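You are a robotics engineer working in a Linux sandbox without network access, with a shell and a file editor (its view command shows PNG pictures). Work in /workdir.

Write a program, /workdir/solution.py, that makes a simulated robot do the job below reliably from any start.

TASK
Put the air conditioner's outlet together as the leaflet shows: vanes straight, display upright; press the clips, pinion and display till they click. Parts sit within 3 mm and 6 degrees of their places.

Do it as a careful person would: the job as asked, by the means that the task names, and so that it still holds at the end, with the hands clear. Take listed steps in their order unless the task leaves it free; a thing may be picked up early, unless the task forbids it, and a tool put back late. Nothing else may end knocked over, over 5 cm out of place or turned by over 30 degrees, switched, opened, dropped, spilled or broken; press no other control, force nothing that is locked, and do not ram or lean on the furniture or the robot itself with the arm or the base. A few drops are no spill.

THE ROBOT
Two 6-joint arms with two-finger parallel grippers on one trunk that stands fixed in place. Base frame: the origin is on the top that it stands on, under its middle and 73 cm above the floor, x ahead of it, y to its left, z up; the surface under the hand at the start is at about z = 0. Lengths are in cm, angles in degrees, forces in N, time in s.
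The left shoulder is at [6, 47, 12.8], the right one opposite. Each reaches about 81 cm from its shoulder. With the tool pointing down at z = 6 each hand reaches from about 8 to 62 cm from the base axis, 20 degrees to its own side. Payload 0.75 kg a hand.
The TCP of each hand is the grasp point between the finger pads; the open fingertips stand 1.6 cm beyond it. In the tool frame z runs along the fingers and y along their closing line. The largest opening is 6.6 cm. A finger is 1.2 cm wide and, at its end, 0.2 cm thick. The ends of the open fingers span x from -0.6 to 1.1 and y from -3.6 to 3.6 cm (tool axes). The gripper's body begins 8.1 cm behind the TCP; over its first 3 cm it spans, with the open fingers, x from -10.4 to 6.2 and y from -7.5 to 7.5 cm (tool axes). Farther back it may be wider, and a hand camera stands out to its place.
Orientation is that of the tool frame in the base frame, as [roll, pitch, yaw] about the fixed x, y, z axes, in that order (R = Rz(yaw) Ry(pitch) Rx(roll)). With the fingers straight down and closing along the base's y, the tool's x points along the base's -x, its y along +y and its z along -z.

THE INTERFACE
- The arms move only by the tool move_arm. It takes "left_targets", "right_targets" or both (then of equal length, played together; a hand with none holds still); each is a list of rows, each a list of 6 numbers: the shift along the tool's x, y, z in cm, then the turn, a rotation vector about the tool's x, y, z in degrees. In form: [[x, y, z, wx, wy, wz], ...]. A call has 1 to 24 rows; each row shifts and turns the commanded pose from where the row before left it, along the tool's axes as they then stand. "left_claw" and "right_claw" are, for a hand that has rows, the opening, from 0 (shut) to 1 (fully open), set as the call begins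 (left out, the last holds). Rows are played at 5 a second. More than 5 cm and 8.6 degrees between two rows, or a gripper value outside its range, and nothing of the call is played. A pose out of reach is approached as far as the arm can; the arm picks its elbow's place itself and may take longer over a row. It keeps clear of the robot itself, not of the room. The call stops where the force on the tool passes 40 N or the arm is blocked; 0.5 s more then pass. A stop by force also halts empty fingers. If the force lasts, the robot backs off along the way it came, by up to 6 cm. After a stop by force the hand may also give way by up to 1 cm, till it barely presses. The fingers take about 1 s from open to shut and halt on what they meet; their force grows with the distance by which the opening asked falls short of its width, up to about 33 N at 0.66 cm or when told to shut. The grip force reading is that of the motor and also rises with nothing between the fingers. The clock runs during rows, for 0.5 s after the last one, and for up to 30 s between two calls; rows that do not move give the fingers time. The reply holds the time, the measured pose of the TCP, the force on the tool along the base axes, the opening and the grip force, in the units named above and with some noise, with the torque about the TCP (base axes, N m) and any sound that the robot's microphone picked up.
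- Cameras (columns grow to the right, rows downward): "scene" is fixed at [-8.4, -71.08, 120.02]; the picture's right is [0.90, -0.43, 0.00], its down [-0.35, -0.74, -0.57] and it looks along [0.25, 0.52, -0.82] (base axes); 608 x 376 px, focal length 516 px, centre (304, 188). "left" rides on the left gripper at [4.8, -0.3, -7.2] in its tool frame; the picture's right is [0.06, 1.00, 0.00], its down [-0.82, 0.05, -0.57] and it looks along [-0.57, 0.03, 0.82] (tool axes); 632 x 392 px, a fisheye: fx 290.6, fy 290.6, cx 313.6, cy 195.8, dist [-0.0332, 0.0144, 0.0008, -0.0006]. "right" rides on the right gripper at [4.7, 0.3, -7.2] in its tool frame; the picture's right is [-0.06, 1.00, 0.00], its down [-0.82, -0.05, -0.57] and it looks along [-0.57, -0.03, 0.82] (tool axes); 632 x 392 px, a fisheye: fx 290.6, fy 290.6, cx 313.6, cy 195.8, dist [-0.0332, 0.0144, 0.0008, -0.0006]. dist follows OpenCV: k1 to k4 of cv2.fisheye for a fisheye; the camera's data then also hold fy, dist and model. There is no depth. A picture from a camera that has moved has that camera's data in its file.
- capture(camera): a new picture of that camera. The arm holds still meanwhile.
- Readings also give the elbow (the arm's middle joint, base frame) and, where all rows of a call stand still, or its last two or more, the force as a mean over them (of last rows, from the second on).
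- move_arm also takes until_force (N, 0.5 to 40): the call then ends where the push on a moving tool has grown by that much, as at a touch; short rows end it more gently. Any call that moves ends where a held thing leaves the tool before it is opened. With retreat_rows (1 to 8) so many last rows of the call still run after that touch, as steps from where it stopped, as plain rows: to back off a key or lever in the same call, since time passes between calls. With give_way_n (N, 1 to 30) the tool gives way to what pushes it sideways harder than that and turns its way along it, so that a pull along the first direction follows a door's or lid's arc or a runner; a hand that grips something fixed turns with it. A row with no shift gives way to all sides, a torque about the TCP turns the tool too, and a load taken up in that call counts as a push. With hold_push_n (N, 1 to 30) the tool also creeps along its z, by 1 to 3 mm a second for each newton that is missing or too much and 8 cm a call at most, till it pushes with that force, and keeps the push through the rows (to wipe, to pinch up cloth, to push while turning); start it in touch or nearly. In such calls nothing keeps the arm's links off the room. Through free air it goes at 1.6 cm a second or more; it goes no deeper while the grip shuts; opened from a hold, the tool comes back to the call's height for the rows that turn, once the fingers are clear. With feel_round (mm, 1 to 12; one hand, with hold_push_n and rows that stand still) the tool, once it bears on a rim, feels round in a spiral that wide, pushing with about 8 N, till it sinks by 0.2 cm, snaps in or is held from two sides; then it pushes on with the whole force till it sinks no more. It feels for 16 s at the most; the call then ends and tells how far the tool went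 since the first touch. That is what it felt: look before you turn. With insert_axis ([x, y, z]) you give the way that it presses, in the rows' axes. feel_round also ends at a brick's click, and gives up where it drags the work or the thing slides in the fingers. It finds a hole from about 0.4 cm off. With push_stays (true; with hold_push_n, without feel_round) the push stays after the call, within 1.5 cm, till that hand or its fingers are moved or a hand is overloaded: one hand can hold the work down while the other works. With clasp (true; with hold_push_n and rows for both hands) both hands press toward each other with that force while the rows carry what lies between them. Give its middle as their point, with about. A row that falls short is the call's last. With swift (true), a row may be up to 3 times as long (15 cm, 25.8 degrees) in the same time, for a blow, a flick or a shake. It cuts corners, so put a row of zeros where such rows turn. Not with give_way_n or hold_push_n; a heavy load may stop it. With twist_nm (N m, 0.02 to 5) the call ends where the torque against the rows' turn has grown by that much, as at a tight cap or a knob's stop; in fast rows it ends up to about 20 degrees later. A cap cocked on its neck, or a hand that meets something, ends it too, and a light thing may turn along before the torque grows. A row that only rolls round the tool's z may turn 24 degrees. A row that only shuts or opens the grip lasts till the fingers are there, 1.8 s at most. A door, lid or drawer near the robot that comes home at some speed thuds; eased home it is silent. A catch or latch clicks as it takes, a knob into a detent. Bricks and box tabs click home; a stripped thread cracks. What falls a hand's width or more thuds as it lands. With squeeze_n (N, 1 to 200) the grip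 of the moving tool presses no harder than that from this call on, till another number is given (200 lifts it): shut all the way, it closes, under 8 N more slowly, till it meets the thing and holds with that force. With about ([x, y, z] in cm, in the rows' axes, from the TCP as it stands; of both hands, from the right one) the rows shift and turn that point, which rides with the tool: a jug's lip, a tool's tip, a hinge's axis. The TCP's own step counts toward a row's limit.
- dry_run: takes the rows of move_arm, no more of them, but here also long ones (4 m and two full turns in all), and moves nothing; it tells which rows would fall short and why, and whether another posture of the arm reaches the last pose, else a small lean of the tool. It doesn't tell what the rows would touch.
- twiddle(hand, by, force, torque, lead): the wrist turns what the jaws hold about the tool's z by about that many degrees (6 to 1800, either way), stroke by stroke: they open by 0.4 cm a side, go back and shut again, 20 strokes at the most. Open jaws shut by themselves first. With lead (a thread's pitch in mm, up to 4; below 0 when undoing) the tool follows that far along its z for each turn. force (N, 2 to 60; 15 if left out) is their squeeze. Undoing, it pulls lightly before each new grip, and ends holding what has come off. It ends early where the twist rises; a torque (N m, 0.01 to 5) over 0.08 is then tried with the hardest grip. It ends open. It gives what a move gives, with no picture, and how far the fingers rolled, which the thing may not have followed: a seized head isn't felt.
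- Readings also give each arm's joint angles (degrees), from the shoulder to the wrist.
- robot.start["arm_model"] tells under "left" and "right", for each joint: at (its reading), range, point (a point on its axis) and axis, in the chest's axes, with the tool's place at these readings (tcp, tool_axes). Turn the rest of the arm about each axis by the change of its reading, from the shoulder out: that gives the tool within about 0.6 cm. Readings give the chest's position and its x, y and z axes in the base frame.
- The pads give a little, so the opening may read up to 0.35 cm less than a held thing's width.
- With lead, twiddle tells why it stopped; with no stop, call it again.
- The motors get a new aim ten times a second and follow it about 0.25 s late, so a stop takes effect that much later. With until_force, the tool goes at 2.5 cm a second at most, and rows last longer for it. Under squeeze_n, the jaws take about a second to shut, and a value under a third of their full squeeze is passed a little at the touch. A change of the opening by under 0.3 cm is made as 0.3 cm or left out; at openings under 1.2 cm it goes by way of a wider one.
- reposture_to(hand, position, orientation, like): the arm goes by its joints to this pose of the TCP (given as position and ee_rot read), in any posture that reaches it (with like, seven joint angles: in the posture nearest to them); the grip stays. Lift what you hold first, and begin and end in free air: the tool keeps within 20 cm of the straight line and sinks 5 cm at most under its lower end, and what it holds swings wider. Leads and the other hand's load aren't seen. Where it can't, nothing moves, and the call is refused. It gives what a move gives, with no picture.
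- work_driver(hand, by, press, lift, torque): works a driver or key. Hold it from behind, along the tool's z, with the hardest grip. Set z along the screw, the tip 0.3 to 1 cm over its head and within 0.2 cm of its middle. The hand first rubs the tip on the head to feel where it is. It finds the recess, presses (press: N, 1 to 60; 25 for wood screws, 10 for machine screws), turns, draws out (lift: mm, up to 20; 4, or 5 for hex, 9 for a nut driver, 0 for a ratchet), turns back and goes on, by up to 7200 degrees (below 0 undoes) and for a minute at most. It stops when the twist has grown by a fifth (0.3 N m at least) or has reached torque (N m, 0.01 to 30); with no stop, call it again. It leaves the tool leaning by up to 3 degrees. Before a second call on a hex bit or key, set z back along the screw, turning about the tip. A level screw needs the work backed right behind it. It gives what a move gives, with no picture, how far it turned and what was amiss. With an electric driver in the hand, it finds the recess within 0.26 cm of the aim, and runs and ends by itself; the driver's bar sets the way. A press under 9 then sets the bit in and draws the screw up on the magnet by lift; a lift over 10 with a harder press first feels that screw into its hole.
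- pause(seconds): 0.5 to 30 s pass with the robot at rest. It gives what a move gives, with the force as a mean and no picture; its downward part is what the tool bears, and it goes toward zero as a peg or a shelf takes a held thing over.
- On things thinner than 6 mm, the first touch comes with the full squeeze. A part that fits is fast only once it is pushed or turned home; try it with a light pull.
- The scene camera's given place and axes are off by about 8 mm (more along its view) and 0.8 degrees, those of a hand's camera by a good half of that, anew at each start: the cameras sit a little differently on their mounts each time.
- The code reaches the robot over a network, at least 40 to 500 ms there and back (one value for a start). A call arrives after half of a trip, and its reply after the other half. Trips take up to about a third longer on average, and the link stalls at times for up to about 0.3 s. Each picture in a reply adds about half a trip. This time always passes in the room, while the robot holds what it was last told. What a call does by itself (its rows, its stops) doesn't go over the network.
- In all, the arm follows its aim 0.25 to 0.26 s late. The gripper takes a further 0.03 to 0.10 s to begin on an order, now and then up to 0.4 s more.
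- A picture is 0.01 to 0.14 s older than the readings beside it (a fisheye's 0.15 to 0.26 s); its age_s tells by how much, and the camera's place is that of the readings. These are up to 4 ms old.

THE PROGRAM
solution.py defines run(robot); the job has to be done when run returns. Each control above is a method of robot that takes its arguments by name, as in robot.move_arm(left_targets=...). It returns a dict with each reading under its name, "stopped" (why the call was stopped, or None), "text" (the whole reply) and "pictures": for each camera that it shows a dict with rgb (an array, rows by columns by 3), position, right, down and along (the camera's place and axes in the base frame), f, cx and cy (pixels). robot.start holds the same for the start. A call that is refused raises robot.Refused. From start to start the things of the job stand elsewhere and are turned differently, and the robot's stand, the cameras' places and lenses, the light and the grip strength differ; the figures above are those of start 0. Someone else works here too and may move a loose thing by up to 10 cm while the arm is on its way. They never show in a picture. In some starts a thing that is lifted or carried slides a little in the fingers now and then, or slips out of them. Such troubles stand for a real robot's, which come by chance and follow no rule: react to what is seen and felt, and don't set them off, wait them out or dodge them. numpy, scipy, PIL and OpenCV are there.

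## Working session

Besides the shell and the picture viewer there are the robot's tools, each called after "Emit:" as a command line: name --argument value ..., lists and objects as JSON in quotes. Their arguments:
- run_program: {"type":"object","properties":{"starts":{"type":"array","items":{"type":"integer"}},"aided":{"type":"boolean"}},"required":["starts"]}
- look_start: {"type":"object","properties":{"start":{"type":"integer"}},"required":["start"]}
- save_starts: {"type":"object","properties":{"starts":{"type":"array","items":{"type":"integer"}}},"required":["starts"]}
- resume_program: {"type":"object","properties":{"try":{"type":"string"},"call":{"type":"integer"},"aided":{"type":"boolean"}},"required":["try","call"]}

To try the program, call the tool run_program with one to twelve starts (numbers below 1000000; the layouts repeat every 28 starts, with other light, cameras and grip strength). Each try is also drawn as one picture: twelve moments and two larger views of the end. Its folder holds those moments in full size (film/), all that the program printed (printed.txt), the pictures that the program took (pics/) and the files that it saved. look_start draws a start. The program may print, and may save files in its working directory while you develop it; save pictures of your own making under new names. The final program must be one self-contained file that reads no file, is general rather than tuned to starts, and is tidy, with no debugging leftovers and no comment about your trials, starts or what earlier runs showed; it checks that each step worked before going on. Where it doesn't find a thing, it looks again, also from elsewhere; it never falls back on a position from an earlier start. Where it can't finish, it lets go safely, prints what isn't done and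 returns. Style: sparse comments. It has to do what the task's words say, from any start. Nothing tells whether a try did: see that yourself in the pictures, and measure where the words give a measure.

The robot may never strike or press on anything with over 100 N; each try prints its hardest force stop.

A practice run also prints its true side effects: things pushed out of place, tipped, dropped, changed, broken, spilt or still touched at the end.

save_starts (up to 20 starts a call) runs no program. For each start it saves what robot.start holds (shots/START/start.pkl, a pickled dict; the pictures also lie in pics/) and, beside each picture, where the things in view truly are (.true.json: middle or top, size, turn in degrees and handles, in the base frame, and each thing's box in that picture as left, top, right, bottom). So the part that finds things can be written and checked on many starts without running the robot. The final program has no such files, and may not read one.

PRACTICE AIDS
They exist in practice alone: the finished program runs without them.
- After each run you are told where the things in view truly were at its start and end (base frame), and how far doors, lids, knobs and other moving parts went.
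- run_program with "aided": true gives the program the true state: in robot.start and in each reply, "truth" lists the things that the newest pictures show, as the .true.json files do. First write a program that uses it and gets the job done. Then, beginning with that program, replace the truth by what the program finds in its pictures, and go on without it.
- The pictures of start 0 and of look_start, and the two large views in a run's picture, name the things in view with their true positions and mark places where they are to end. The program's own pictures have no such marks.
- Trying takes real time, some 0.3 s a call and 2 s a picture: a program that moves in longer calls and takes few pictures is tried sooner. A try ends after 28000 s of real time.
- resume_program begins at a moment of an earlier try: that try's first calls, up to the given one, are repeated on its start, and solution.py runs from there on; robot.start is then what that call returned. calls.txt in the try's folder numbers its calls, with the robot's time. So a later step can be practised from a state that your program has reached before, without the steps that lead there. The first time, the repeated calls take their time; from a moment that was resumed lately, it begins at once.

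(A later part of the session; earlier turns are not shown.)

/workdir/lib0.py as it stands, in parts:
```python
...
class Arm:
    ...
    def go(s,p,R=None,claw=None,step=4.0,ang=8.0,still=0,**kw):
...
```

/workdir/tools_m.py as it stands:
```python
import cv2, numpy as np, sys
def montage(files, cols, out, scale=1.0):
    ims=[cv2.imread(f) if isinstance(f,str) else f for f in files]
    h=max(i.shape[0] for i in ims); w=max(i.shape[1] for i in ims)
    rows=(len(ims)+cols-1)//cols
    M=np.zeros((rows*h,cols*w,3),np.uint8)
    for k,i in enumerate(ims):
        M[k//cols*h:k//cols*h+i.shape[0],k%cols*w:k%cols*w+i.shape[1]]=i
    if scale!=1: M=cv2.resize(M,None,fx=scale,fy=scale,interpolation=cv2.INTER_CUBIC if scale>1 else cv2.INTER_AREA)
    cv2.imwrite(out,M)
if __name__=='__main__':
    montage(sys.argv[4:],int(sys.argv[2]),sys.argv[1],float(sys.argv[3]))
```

View /workdir/tmp/m.png

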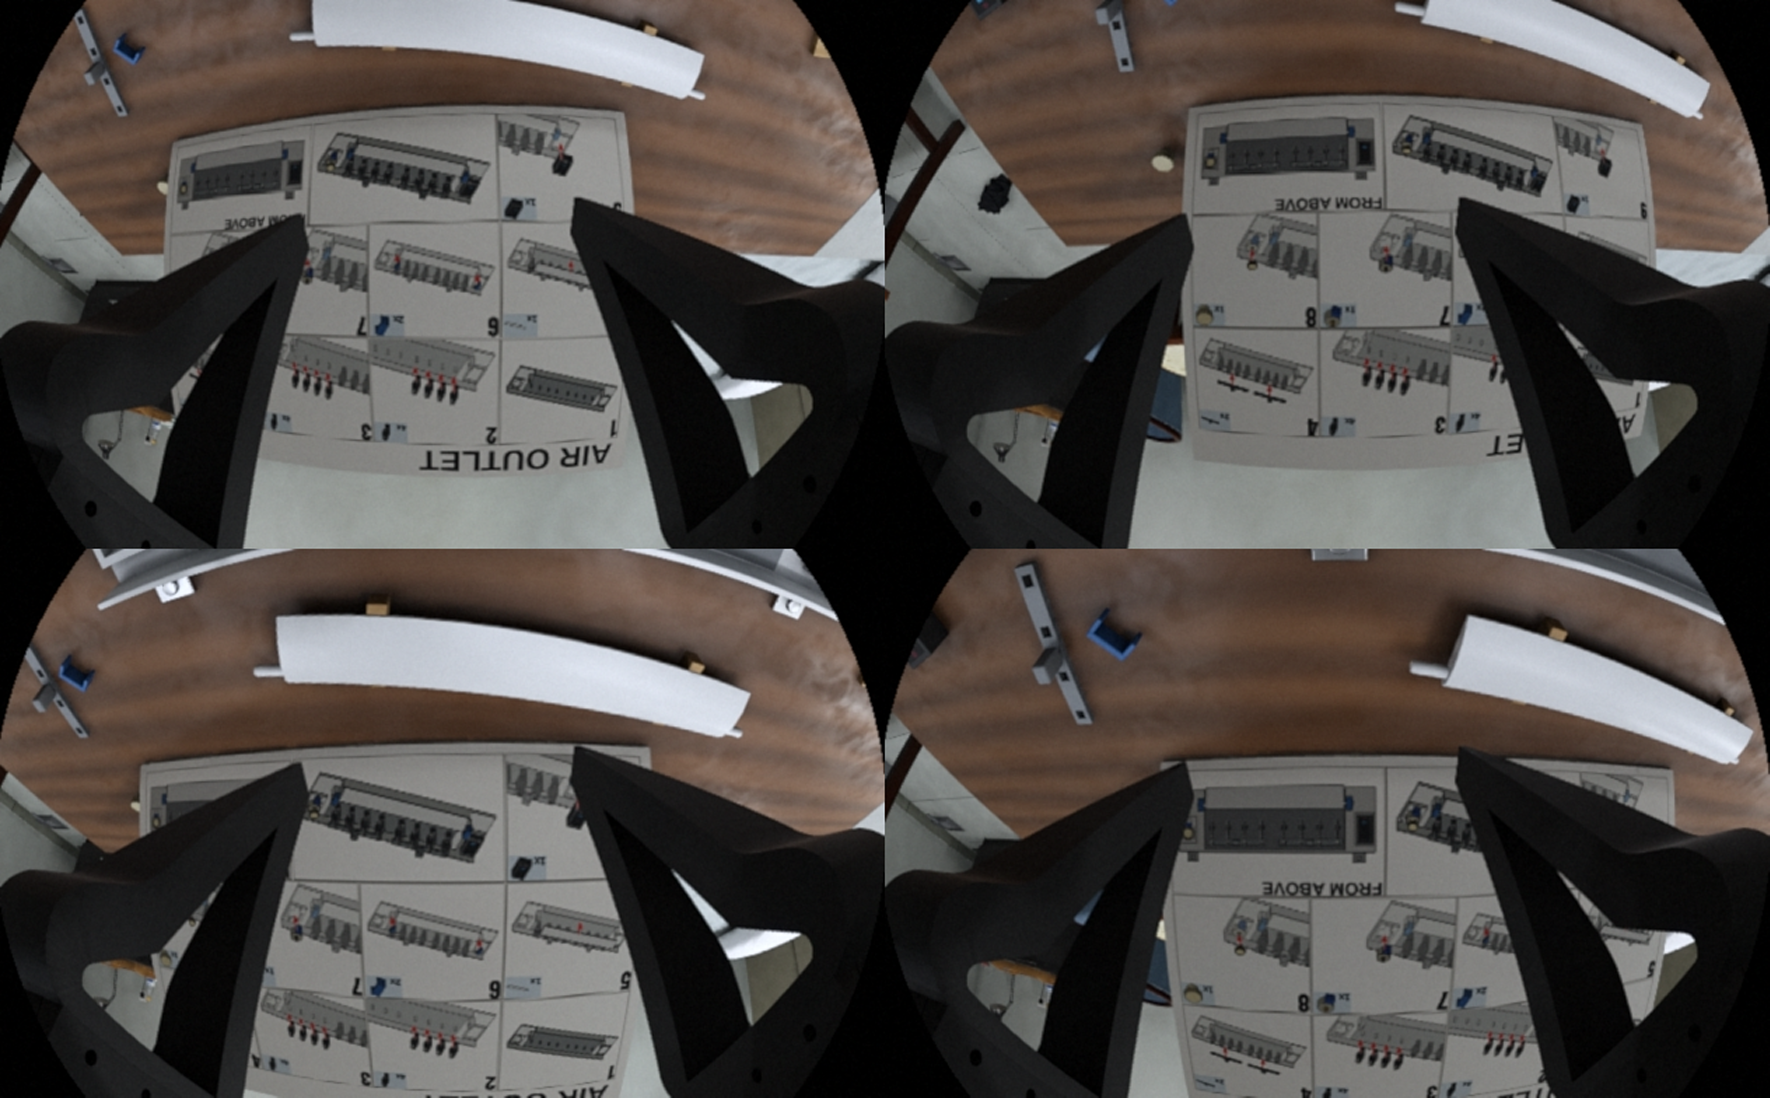

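```bash
cd /workdir; cat > kin.py <<'E'
import numpy as np, cv2
from scipy.spatial.transform import Rotation as Rot
DOWN=np.diag([-1.,1,-1])
def Rz(a): return Rot.from_euler('z',a,degrees=True).as_matrix()
def Ry(a): return Rot.from_euler('y',a,degrees=True).as_matrix()
def Rx(a): return Rot.from_euler('x',a,degrees=True).as_matrix()
def pose(r,h): return np.array(r[h+'_position'],float), Rot.from_euler('xyz',r[h+'_ee_rot'],degrees=True).as_matrix()
def rays(c,uv):
    uv=np.atleast_2d(np.array(uv,float)); x=(uv[:,0]-c['cx'])/c['f']; y=(uv[:,1]-c['cy'])/c.get('fy',c['f'])
    if c.get('model')=='fisheye':
        k=c['dist']; rd=np.hypot(x,y)+1e-12; t=rd.copy()
        for _ in range(8): t=rd/(1+k[0]*t**2+k[1]*t**4+k[2]*t**6+k[3]*t**8)
        d=np.stack([x/rd*np.sin(t),y/rd*np.sin(t),np.cos(t)],1)
    else:
        d=np.stack([x,y,np.ones_like(x)],1); d/=np.linalg.norm(d,axis=1)[:,None]
    return d@np.array([c['right'],c['down'],c['along']])
def onplane(c,uv,z=0):
    d=rays(c,uv); p=np.array(c['position']); return p+d*((z-p[2])/d[:,2])[:,None]
def project(c,P):
    q=(np.atleast_2d(P)-np.array(c['position']))@np.array([c['right'],c['down'],c['along']]).T
    if c.get('model')=='fisheye':
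        k=c['dist']; r=np.hypot(q[:,0],q[:,1])+1e-12; t=np.arctan2(r,q[:,2]); s=t*(1+k[0]*t**2+k[1]*t**4+k[2]*t**6+k[3]*t**8)/r
    else: s=1/q[:,2]
    return np.stack([c['cx']+c['f']*q[:,0]*s,c['cy']+c.get('fy',c['f'])*q[:,1]*s],1)
E
python3 - <<'E'
import json,pickle,numpy as np
from kin import *
c=json.load(open('shots/0/pics/000_scene.json'))
print(onplane(c,[(436,243),(258,146),(297,127),(366,290)]))
for z in (25,30,35): print(z,onplane(c,[(512,163),(410,52)],z))
d=pickle.load(open('shots/0/start.pkl','rb'))
m=d['arm_model']['right']; P=np.array(m['point'])
print(np.linalg.norm(P[3]-P[1]),np.linalg.norm(P[5]-P[3]),np.linalg.norm(np.array(m['tcp'])-P[5]))
for s in range(28):
    d=pickle.load(open(f'shots/{s}/start.pkl','rb'))
    print(s,d['chest position'],d['chest axes'][0],d['pictures']['left']['cx'],d['pictures']['left']['dist'],d['left_position'],d['right_position'],end=' | ')
    for h in ('left','right'):
        p,R=pose(d,h); c=d['pictures'][h]; print((R.T@(c['position']-p)).round(2),(R.T@c['along']).round(3),end=' ')
    print()
    if s>4: break
E
```

```text
[[ 5.15709735e+01 -2.61599730e+01  0.00000000e+00]
 [ 2.18503389e+01  2.46945124e+01  0.00000000e+00]
 [ 3.56592231e+01  2.65473136e+01  0.00000000e+00]
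 [ 2.83381603e+01 -2.98415914e+01  1.42108547e-14]]
25 [[ 66.90894545 -25.36082615  25.        ]
 [ 66.19759631  17.75198571  25.        ]]
30 [[ 62.94615101 -27.76659198  30.        ]
 [ 62.27223342  13.07760213  30.        ]]
35 [[ 58.98335658 -30.17235782  35.        ]
 [ 58.34687053   8.40321854  35.        ]]
30.585818609283617 30.00317483200736 19.97256618464438
0 [0.0, -0.01, 12.81] [1.0, -0.0002, 0.0] 313.6 [-0.0332  0.0144  0.0008 -0.0006] [32.63, 13.26, 22.3] [33.72, -10.4, 22.24] | [ 4.8  -0.35 -7.06] [-0.574  0.034  0.818] [ 4.78  0.26 -7.24] [-0.574 -0.035  0.819] 
1 [-0.01, -0.02, 12.81] [1.0, -0.0002, 0.0] 313.6 [-0.0332  0.0144  0.0008 -0.0006] [37.0, 19.25, 22.31] [34.1, -9.08, 22.14] | [ 4.79 -0.3  -7.08] [-0.573  0.034  0.819] [ 4.8   0.29 -7.22] [-0.573 -0.035  0.819] 
2 [-0.0, 0.01, 12.8] [1.0, -0.0002, 0.0] 313.6 [-0.0332  0.0144  0.0008 -0.0006] [33.15, 11.91, 22.28] [31.87, -15.11, 24.53] | [ 4.76 -0.37 -7.07] [-0.572  0.035  0.819] [ 4.83  0.23 -7.21] [-0.573 -0.034  0.819] 
3 [0.0, -0.0, 12.8] [1.0, -0.0002, 0.0] 313.6 [-0.0332  0.0144  0.0008 -0.0006] [37.1, 19.09, 22.27] [34.2, -8.69, 22.18] | [ 4.72 -0.32 -7.1 ] [-0.574  0.034  0.818] [ 4.72  0.22 -7.23] [-0.574 -0.035  0.818] 
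4 [-0.01, 0.0, 12.8] [1.0, -0.0002, 0.0] 313.6 [-0.0332  0.0144  0.0008 -0.0006] [36.05, 20.99, 22.32] [32.99, -12.23, 22.28] | [ 4.74 -0.35 -7.08] [-0.573  0.033  0.819] [ 4.77  0.2  -7.21] [-0.574 -0.037  0.818] 
5 [-0.0, -0.0, 12.79] [1.0, -0.0002, 0.0] 313.6 [-0.0332  0.0144  0.0008 -0.0006] [41.54, 35.17, 25.34] [27.86, -7.4, 27.27] | [ 4.81 -0.26 -7.05] [-0.574  0.034  0.818] [ 4.81  0.27 -7.24] [-0.573 -0.036  0.819] 
```

```bash
cd /workdir; cat kin.py lib0.py > solution.py; cat >> solution.py <<'E'
def run(robot):
    A=Arm(robot,'right'); B=Arm(robot,'left')
    B.go([25,30,25],DOWN)
    R=Ry(-38)@DOWN
    n=np.array([.94,0,-.34])
    for arm,ys in ((A,(-21,-12,-4)),(B,(10,3))):
        for y in ys:
            for z in (23,14,6):
                c=np.array([52+.36*z,y,z])-15*n+[0,0,1.5]
                r=arm.go(c+R@[-4.8,0,7.2],R,still=2)
                if 'reach' in r['text']: print(y,z,'reach')
                robot.capture(camera=arm.h)
        arm.go([30,-30 if arm is A else 30,25],DOWN)
E
```

```text
(no output)
```

Emit:
run_program --starts '[0]'

```text
start 0: the program ran to its end; ended at 37 s after 33 calls; force stops 0; side effects: none; picture: runs/005_start0/film.png
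truly, at the start (base frame, cm): air vane middle [22.9, 42.9, 3.5], turned -76.0 degrees; air vane middle [23.9, 38.8, 3.5], turned -76.0 degrees; air vane middle [24.9, 34.7, 3.5], turned -76.0 degrees; air vane middle [26.0, 30.6, 3.5], turned -76.0 degrees; air vane middle [31.4, 45.0, 3.5], turned -76.0 degrees; air vane middle [32.4, 40.9, 3.5], turned -76.0 degrees; air vane middle [33.5, 36.9, 3.5], turned -76.0 degrees; air vane middle [34.5, 32.8, 3.5], turned -76.0 degrees; link bar middle [14.5, -24.4, 1.2], turned -15.0 degrees; link bar middle [38.8, -30.8, 1.2], turned -8.0 degrees; louvre flap middle [41.8, 5.3, 1.6], turned -98.0 degrees; swing motor middle [8.5, -12.9, 1.5], turned 8.0 degrees; bearing clip middle [38.3, -26.1, 0.6], turned -58.0 degrees; bearing clip middle [13.1, 4.2, 0.6], turned 68.0 degrees; drive pinion middle [55.0, -31.3, 0.9], turned -172.0 degrees; display module middle [32.3, -41.0, 1.1], turned 98.0 degrees
truly, at the end (base frame, cm): air vane middle [22.9, 42.9, 3.5], turned -76.0 degrees; air vane middle [23.9, 38.8, 3.5], turned -76.0 degrees; air vane middle [24.9, 34.7, 3.5], turned -76.0 degrees; air vane middle [26.0, 30.6, 3.5], turned -76.0 degrees; air vane middle [31.4, 45.0, 3.5], turned -76.0 degrees; air vane middle [32.4, 40.9, 3.5], turned -76.0 degrees; air vane middle [33.5, 36.9, 3.5], turned -76.0 degrees; air vane middle [34.5, 32.8, 3.5], turned -76.0 degrees; link bar middle [14.5, -24.4, 1.2], turned -15.0 degrees; link bar middle [38.8, -30.8, 1.2], turned -8.0 degrees; louvre flap middle [41.8, 5.3, 1.6], turned -98.0 degrees; swing motor middle [8.5, -12.9, 1.5], turned 8.0 degrees; bearing clip middle [38.3, -26.1, 0.6], turned -58.0 degrees; bearing clip middle [13.1, 4.2, 0.6], turned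 68.0 degrees; drive pinion middle [55.0, -31.3, 0.9], turned -172.0 degrees; display module middle [32.3, -41.0, 1.1], turned 98.0 degrees
-4 23 reach
3 23 reach
```

```bash
cd /workdir; python3 - <<'E'
import cv2,glob
from tools_m import montage
fs=sorted(f for f in glob.glob('runs/005_start0/pics/*.png') if '000_' not in f)
print(len(fs))
ims=[cv2.imread(f)[:, 130:500][::-1,::-1].copy() for f in fs]
# columns left to right: y=10,3,-4,-12,-21
order=[9,12,6,3,0]
montage([ims[o+k] for k in range(3) for o in order],5,'tmp/m.png',1.0)
E
```

```text
15
```

View /workdir/tmp/m.png

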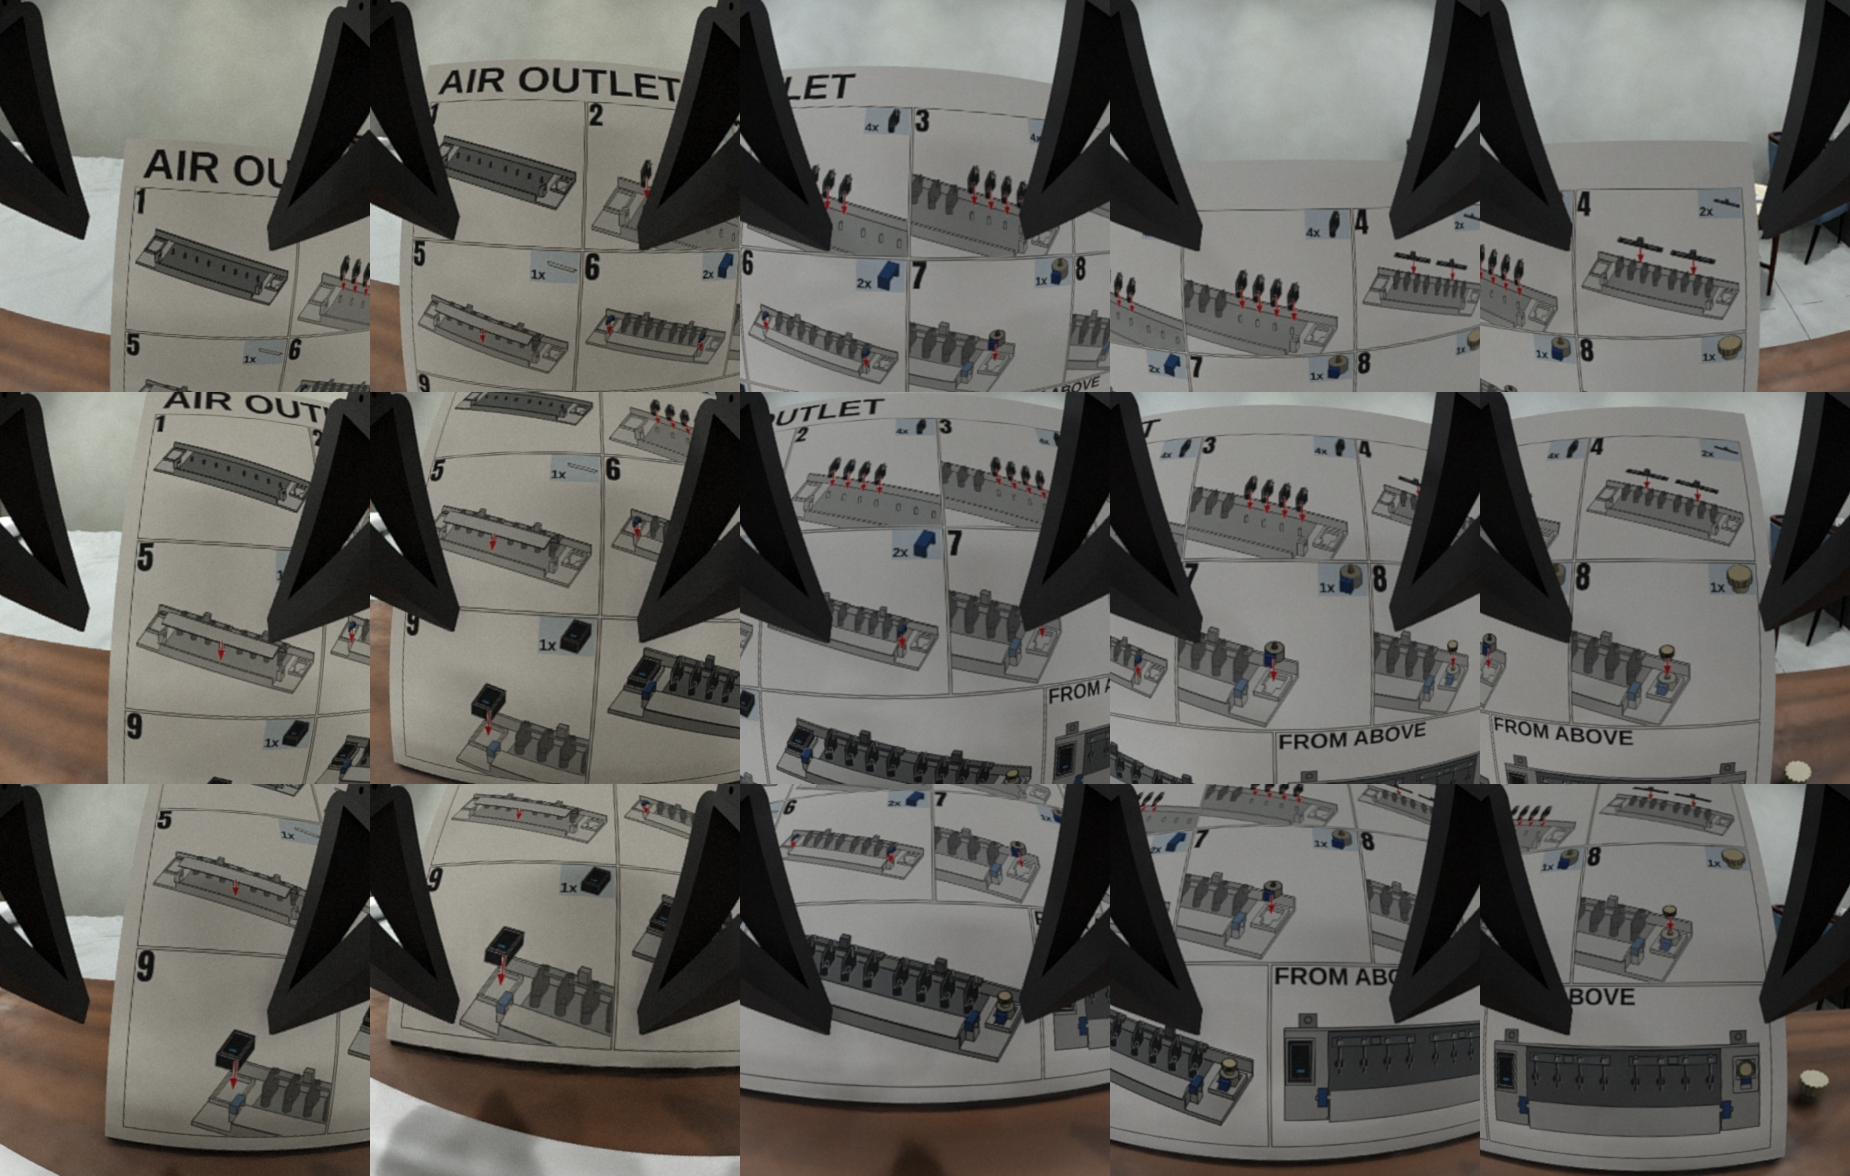

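```bash
cd /workdir; python3 - <<'E'
import cv2,glob,numpy as np
from tools_m import montage
fs=sorted(f for f in glob.glob('runs/005_start0/pics/*.png') if '000_' not in f)
def crop(k,x0,y0,x1,y1,s,g=1.7):
    i=cv2.imread(fs[k])[::-1,::-1]; i=i[:,132:502][y0:y1,x0:x1]
    i=np.clip((i/255.)**.8*255*g*.8,0,255).astype(np.uint8)
    return cv2.resize(i,None,fx=s,fy=s,interpolation=cv2.INTER_CUBIC)
montage([crop(2,0,230,300,370,3.1),crop(8,30,130,330,290,3.1),crop(5,0,50,300,330,3.1)[:500],crop(5,0,170,300,330,3.1)],2,'tmp/m.png',1.0)
E
```

```text
(no output)
```

View /workdir/tmp/m.png

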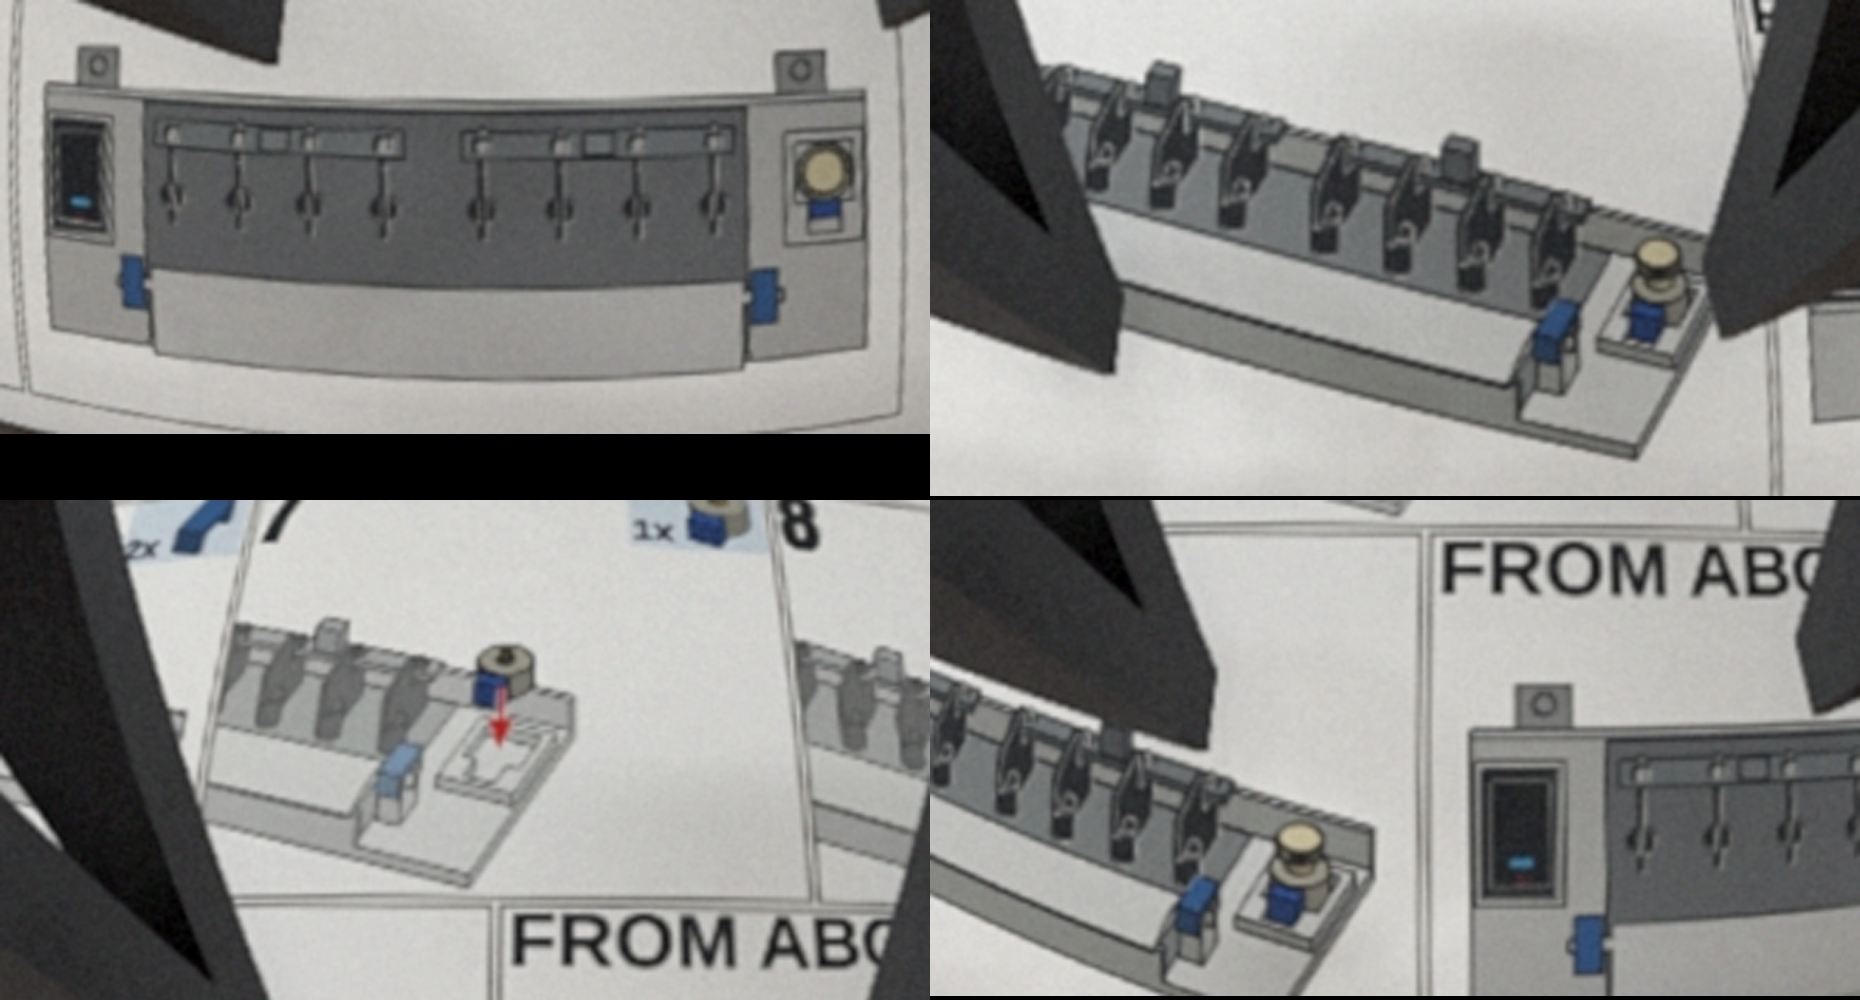

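View /workdir/runs/005_start0/film.png

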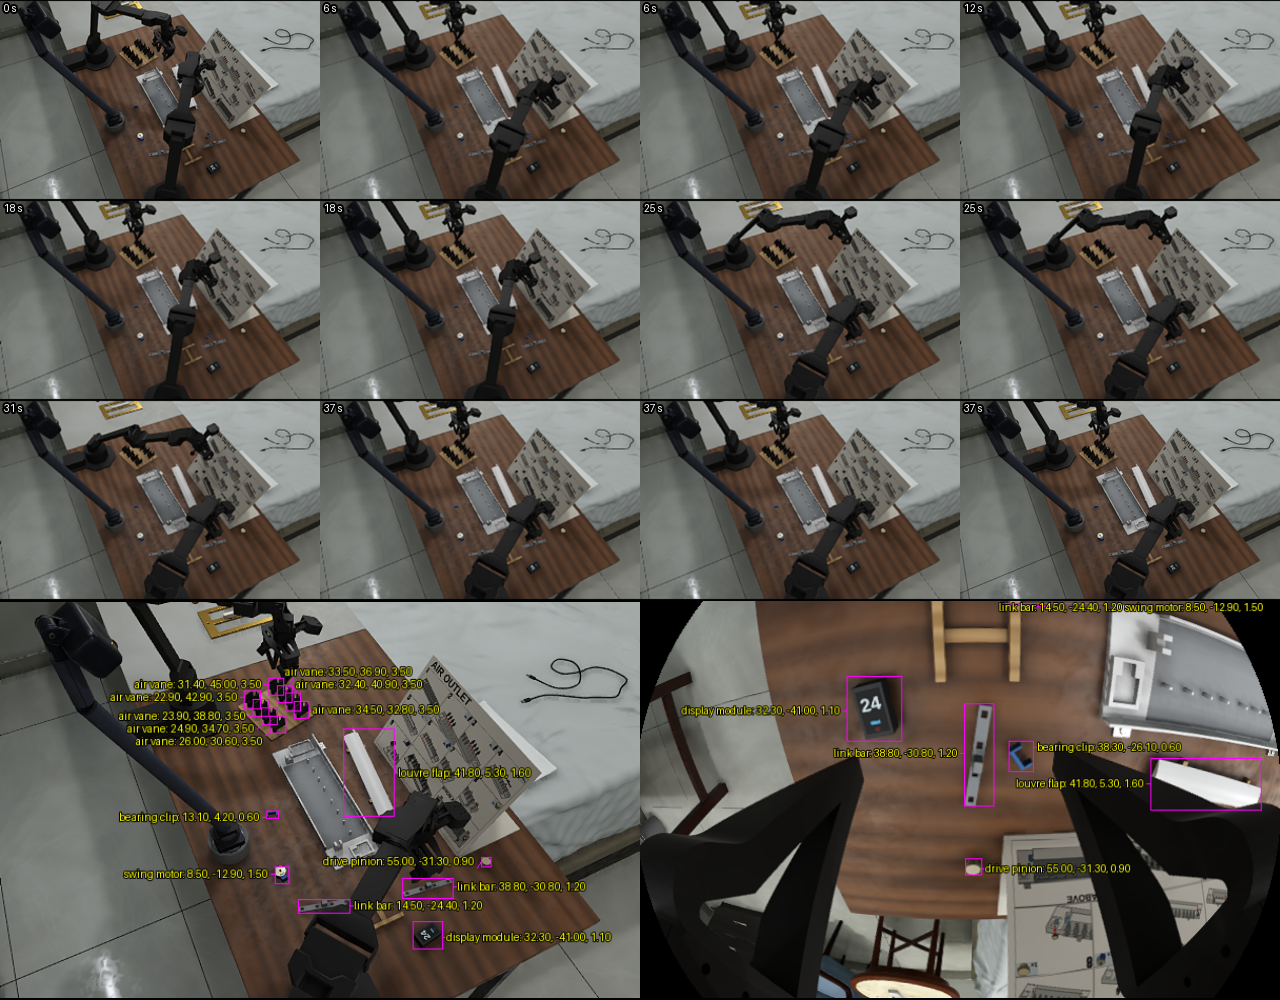

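```bash
cd /workdir; cat kin.py lib0.py > solution.py; cat >> solution.py <<'E'
import pickle
def run(robot):
    A=Arm(robot,'right'); B=Arm(robot,'left')
    log=[]
    print(robot.start['truth'] if 0 else [t for t in robot.start['truth']][-3:])
    def look(arm,P,yaw,pitch=0,dist=12,tag=''):
        R=Rz(yaw)@Ry(-pitch)@DOWN
        d=R@np.array([-0.42,0,0.91])
        c=np.array(P)-dist*d
        p=c+R@[-4.8,0,7.2]
        if np.linalg.norm(p-arm.p)>8 or Rot.from_matrix(R.T@arm.R).magnitude()>.3:
            arm.go(arm.p+[0,0,max(0,13-arm.p[2])]); arm.go([p[0],p[1],max(13,p[2])],R)
        r=arm.go(p,R,still=2)
        if 'reach' in r['text'] or r['stopped']: print(tag,P,yaw,'reach',r['stopped'])
        k=robot.capture(camera=arm.h)
        log.append(dict(tag=tag,h=arm.h,r={a:b for a,b in r.items() if a!='pictures'},pic=k['pictures'][arm.h],truth=k.get('truth'),cmd=(p,R)))
    B.go([25,30,25],DOWN)
    for yaw in (0,45,90): look(A,(28,-15,1),yaw,-10,15,'hr')
    for yaw in (0,60): look(A,(28,-5,1),yaw,-10,15,'hr')
    look(A,(24,-12,1),0,10,14,'hr')
    look(A,(30,-15,1),0,-25,13,'hr')
    for yaw in (-40,30,100): look(A,(38.3,-26.1,.6),yaw,0,12,'clip')
    look(A,(38.3,-26.1,.6),30,-25,11,'clip')
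    for yaw in (-8,82): look(A,(38.8,-30.8,1),yaw,0,14,'bar')
    for yaw in (0,80): look(A,(55,-31.3,1),yaw,10,12,'pinion')
    for yaw in (-60,8,98): look(A,(32.3,-41,1),yaw,0,13,'display')
    for yaw in (8,98,150): look(A,(8.5,-12.9,1.5),yaw,0,12,'motor')
    for yaw in (40,): look(A,(23,-31,1),yaw,0,16,'H')
    look(A,(40,-10,1.5),20,0,14,'flap')
    look(A,(40,-10,1.5),80,10,14,'flap')
    A.go(A.p+[0,0,10]);A.go([30,-30,25],DOWN)
    for yaw in (0,-45,-90): look(B,(28,20,1),yaw,-10,15,'hl')
    for yaw in (0,-60): look(B,(28,8,1),yaw,-10,15,'hl')
    look(B,(30,20,1),0,-25,13,'hl')
    look(B,(44,20,1.5),-20,0,14,'flap')
    for yaw,pit in ((14,0),(-30,0),(-76,0),(-76,-25),(60,0),(104,10)): look(B,(26,30.6,4.5),yaw,pit,14,'vane')
    pickle.dump(log,open('log.pkl','wb'))
E
```

```text
(no output)
```

Emit:
run_program --starts '[0]' --aided true

```text
start 0: the program ran to its end; ended at 193 s after 151 calls; force stops 0; side effects: none; picture: runs/006_start0/film.png
truly, at the start (base frame, cm): air vane middle [22.9, 42.9, 3.5], turned -76.0 degrees; air vane middle [23.9, 38.8, 3.5], turned -76.0 degrees; air vane middle [24.9, 34.7, 3.5], turned -76.0 degrees; air vane middle [26.0, 30.6, 3.5], turned -76.0 degrees; air vane middle [31.4, 45.0, 3.5], turned -76.0 degrees; air vane middle [32.4, 40.9, 3.5], turned -76.0 degrees; air vane middle [33.5, 36.9, 3.5], turned -76.0 degrees; air vane middle [34.5, 32.8, 3.5], turned -76.0 degrees; link bar middle [14.5, -24.4, 1.2], turned -15.0 degrees; link bar middle [38.8, -30.8, 1.2], turned -8.0 degrees; louvre flap middle [41.8, 5.3, 1.6], turned -98.0 degrees; swing motor middle [8.5, -12.9, 1.5], turned 8.0 degrees; bearing clip middle [38.3, -26.1, 0.6], turned -58.0 degrees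; bearing clip middle [13.1, 4.2, 0.6], turned 68.0 degrees; drive pinion middle [55.0, -31.3, 0.9], turned -172.0 degrees; display module middle [32.3, -41.0, 1.1], turned 98.0 degrees
truly, at the end (base frame, cm): air vane middle [22.9, 42.9, 3.5], turned -76.0 degrees; air vane middle [23.9, 38.8, 3.5], turned -76.0 degrees; air vane middle [24.9, 34.7, 3.5], turned -76.0 degrees; air vane middle [26.0, 30.6, 3.5], turned -76.0 degrees; air vane middle [31.4, 45.0, 3.5], turned -76.0 degrees; air vane middle [32.4, 40.9, 3.5], turned -76.0 degrees; air vane middle [33.5, 36.9, 3.5], turned -76.0 degrees; air vane middle [34.5, 32.8, 3.5], turned -76.0 degrees; link bar middle [14.5, -24.4, 1.2], turned -15.0 degrees; link bar middle [38.8, -30.8, 1.2], turned -8.0 degrees; louvre flap middle [41.8, 5.3, 1.6], turned -98.0 degrees; swing motor middle [8.5, -12.9, 1.5], turned 8.0 degrees; bearing clip middle [38.3, -26.1, 0.6], turned -58.0 degrees; bearing clip middle [13.1, 4.2, 0.6], turned 68.0 degrees; drive pinion middle [55.0, -31.3, 0.9], turned -172.0 degrees; display module middle [32.3, -41.0, 1.1], turned 98.0 degrees
[{'name': 'bearing clip', 'centre': [13.1, 4.2, 0.6], 'size': [1.2, 2.7, 1.5], 'yaw': 68.0, 'tilt': 90, 'foot_top_z': [0.0, 1.2]}, {'name': 'drive pinion', 'centre': [55.0, -31.3, 0.9], 'size': [2.2, 2.2, 1.7], 'yaw': -172.0, 'tilt': 0, 'foot_top_z': [0.0, 1.7]}, {'name': 'display module', 'centre': [32.3, -41.0, 1.1], 'size': [3.2, 5.6, 2.2], 'yaw': 98.0, 'tilt': 0, 'foot_top_z': [0.0, 2.2]}]
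```

```bash
cd /workdir; ls runs/006_start0; cp runs/006_start0/log.pkl tmp/log6.pkl; python3 - <<'E'
import cv2,pickle,numpy as np
from tools_m import montage
L=pickle.load(open('tmp/log6.pkl','rb'))
print([(i,l['tag']) for i,l in enumerate(L)])
def im(k,box=None,s=1):
    i=L[k]['pic']['rgb'][:,:,::-1].copy()
    if box: i=i[box[1]:box[3],box[0]:box[2]]
    i=cv2.resize(i,None,fx=s,fy=s,interpolation=cv2.INTER_CUBIC)
    cv2.putText(i,str(k),(5,20),0,.7,(0,255,255),2); return i
montage([im(k) for k in [0,1,2,3,5,6,24,25,26]],3,'tmp/m.png',1.0)
montage([im(k,(240,60,390,210),3) for k in list(range(7,11))+list(range(13,21))],4,'tmp/m2.png',1.0)
E
```

```text
calls.txt
film
film.png
log.pkl
pics
printed.txt
solution.py
[(0, 'hr'), (1, 'hr'), (2, 'hr'), (3, 'hr'), (4, 'hr'), (5, 'hr'), (6, 'hr'), (7, 'clip'), (8, 'clip'), (9, 'clip'), (10, 'clip'), (11, 'bar'), (12, 'bar'), (13, 'pinion'), (14, 'pinion'), (15, 'display'), (16, 'display'), (17, 'display'), (18, 'motor'), (19, 'motor'), (20, 'motor'), (21, 'H'), (22, 'flap'), (23, 'flap'), (24, 'hl'), (25, 'hl'), (26, 'hl'), (27, 'hl'), (28, 'hl'), (29, 'hl'), (30, 'flap'), (31, 'vane'), (32, 'vane'), (33, 'vane'), (34, 'vane'), (35, 'vane'), (36, 'vane')]
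```

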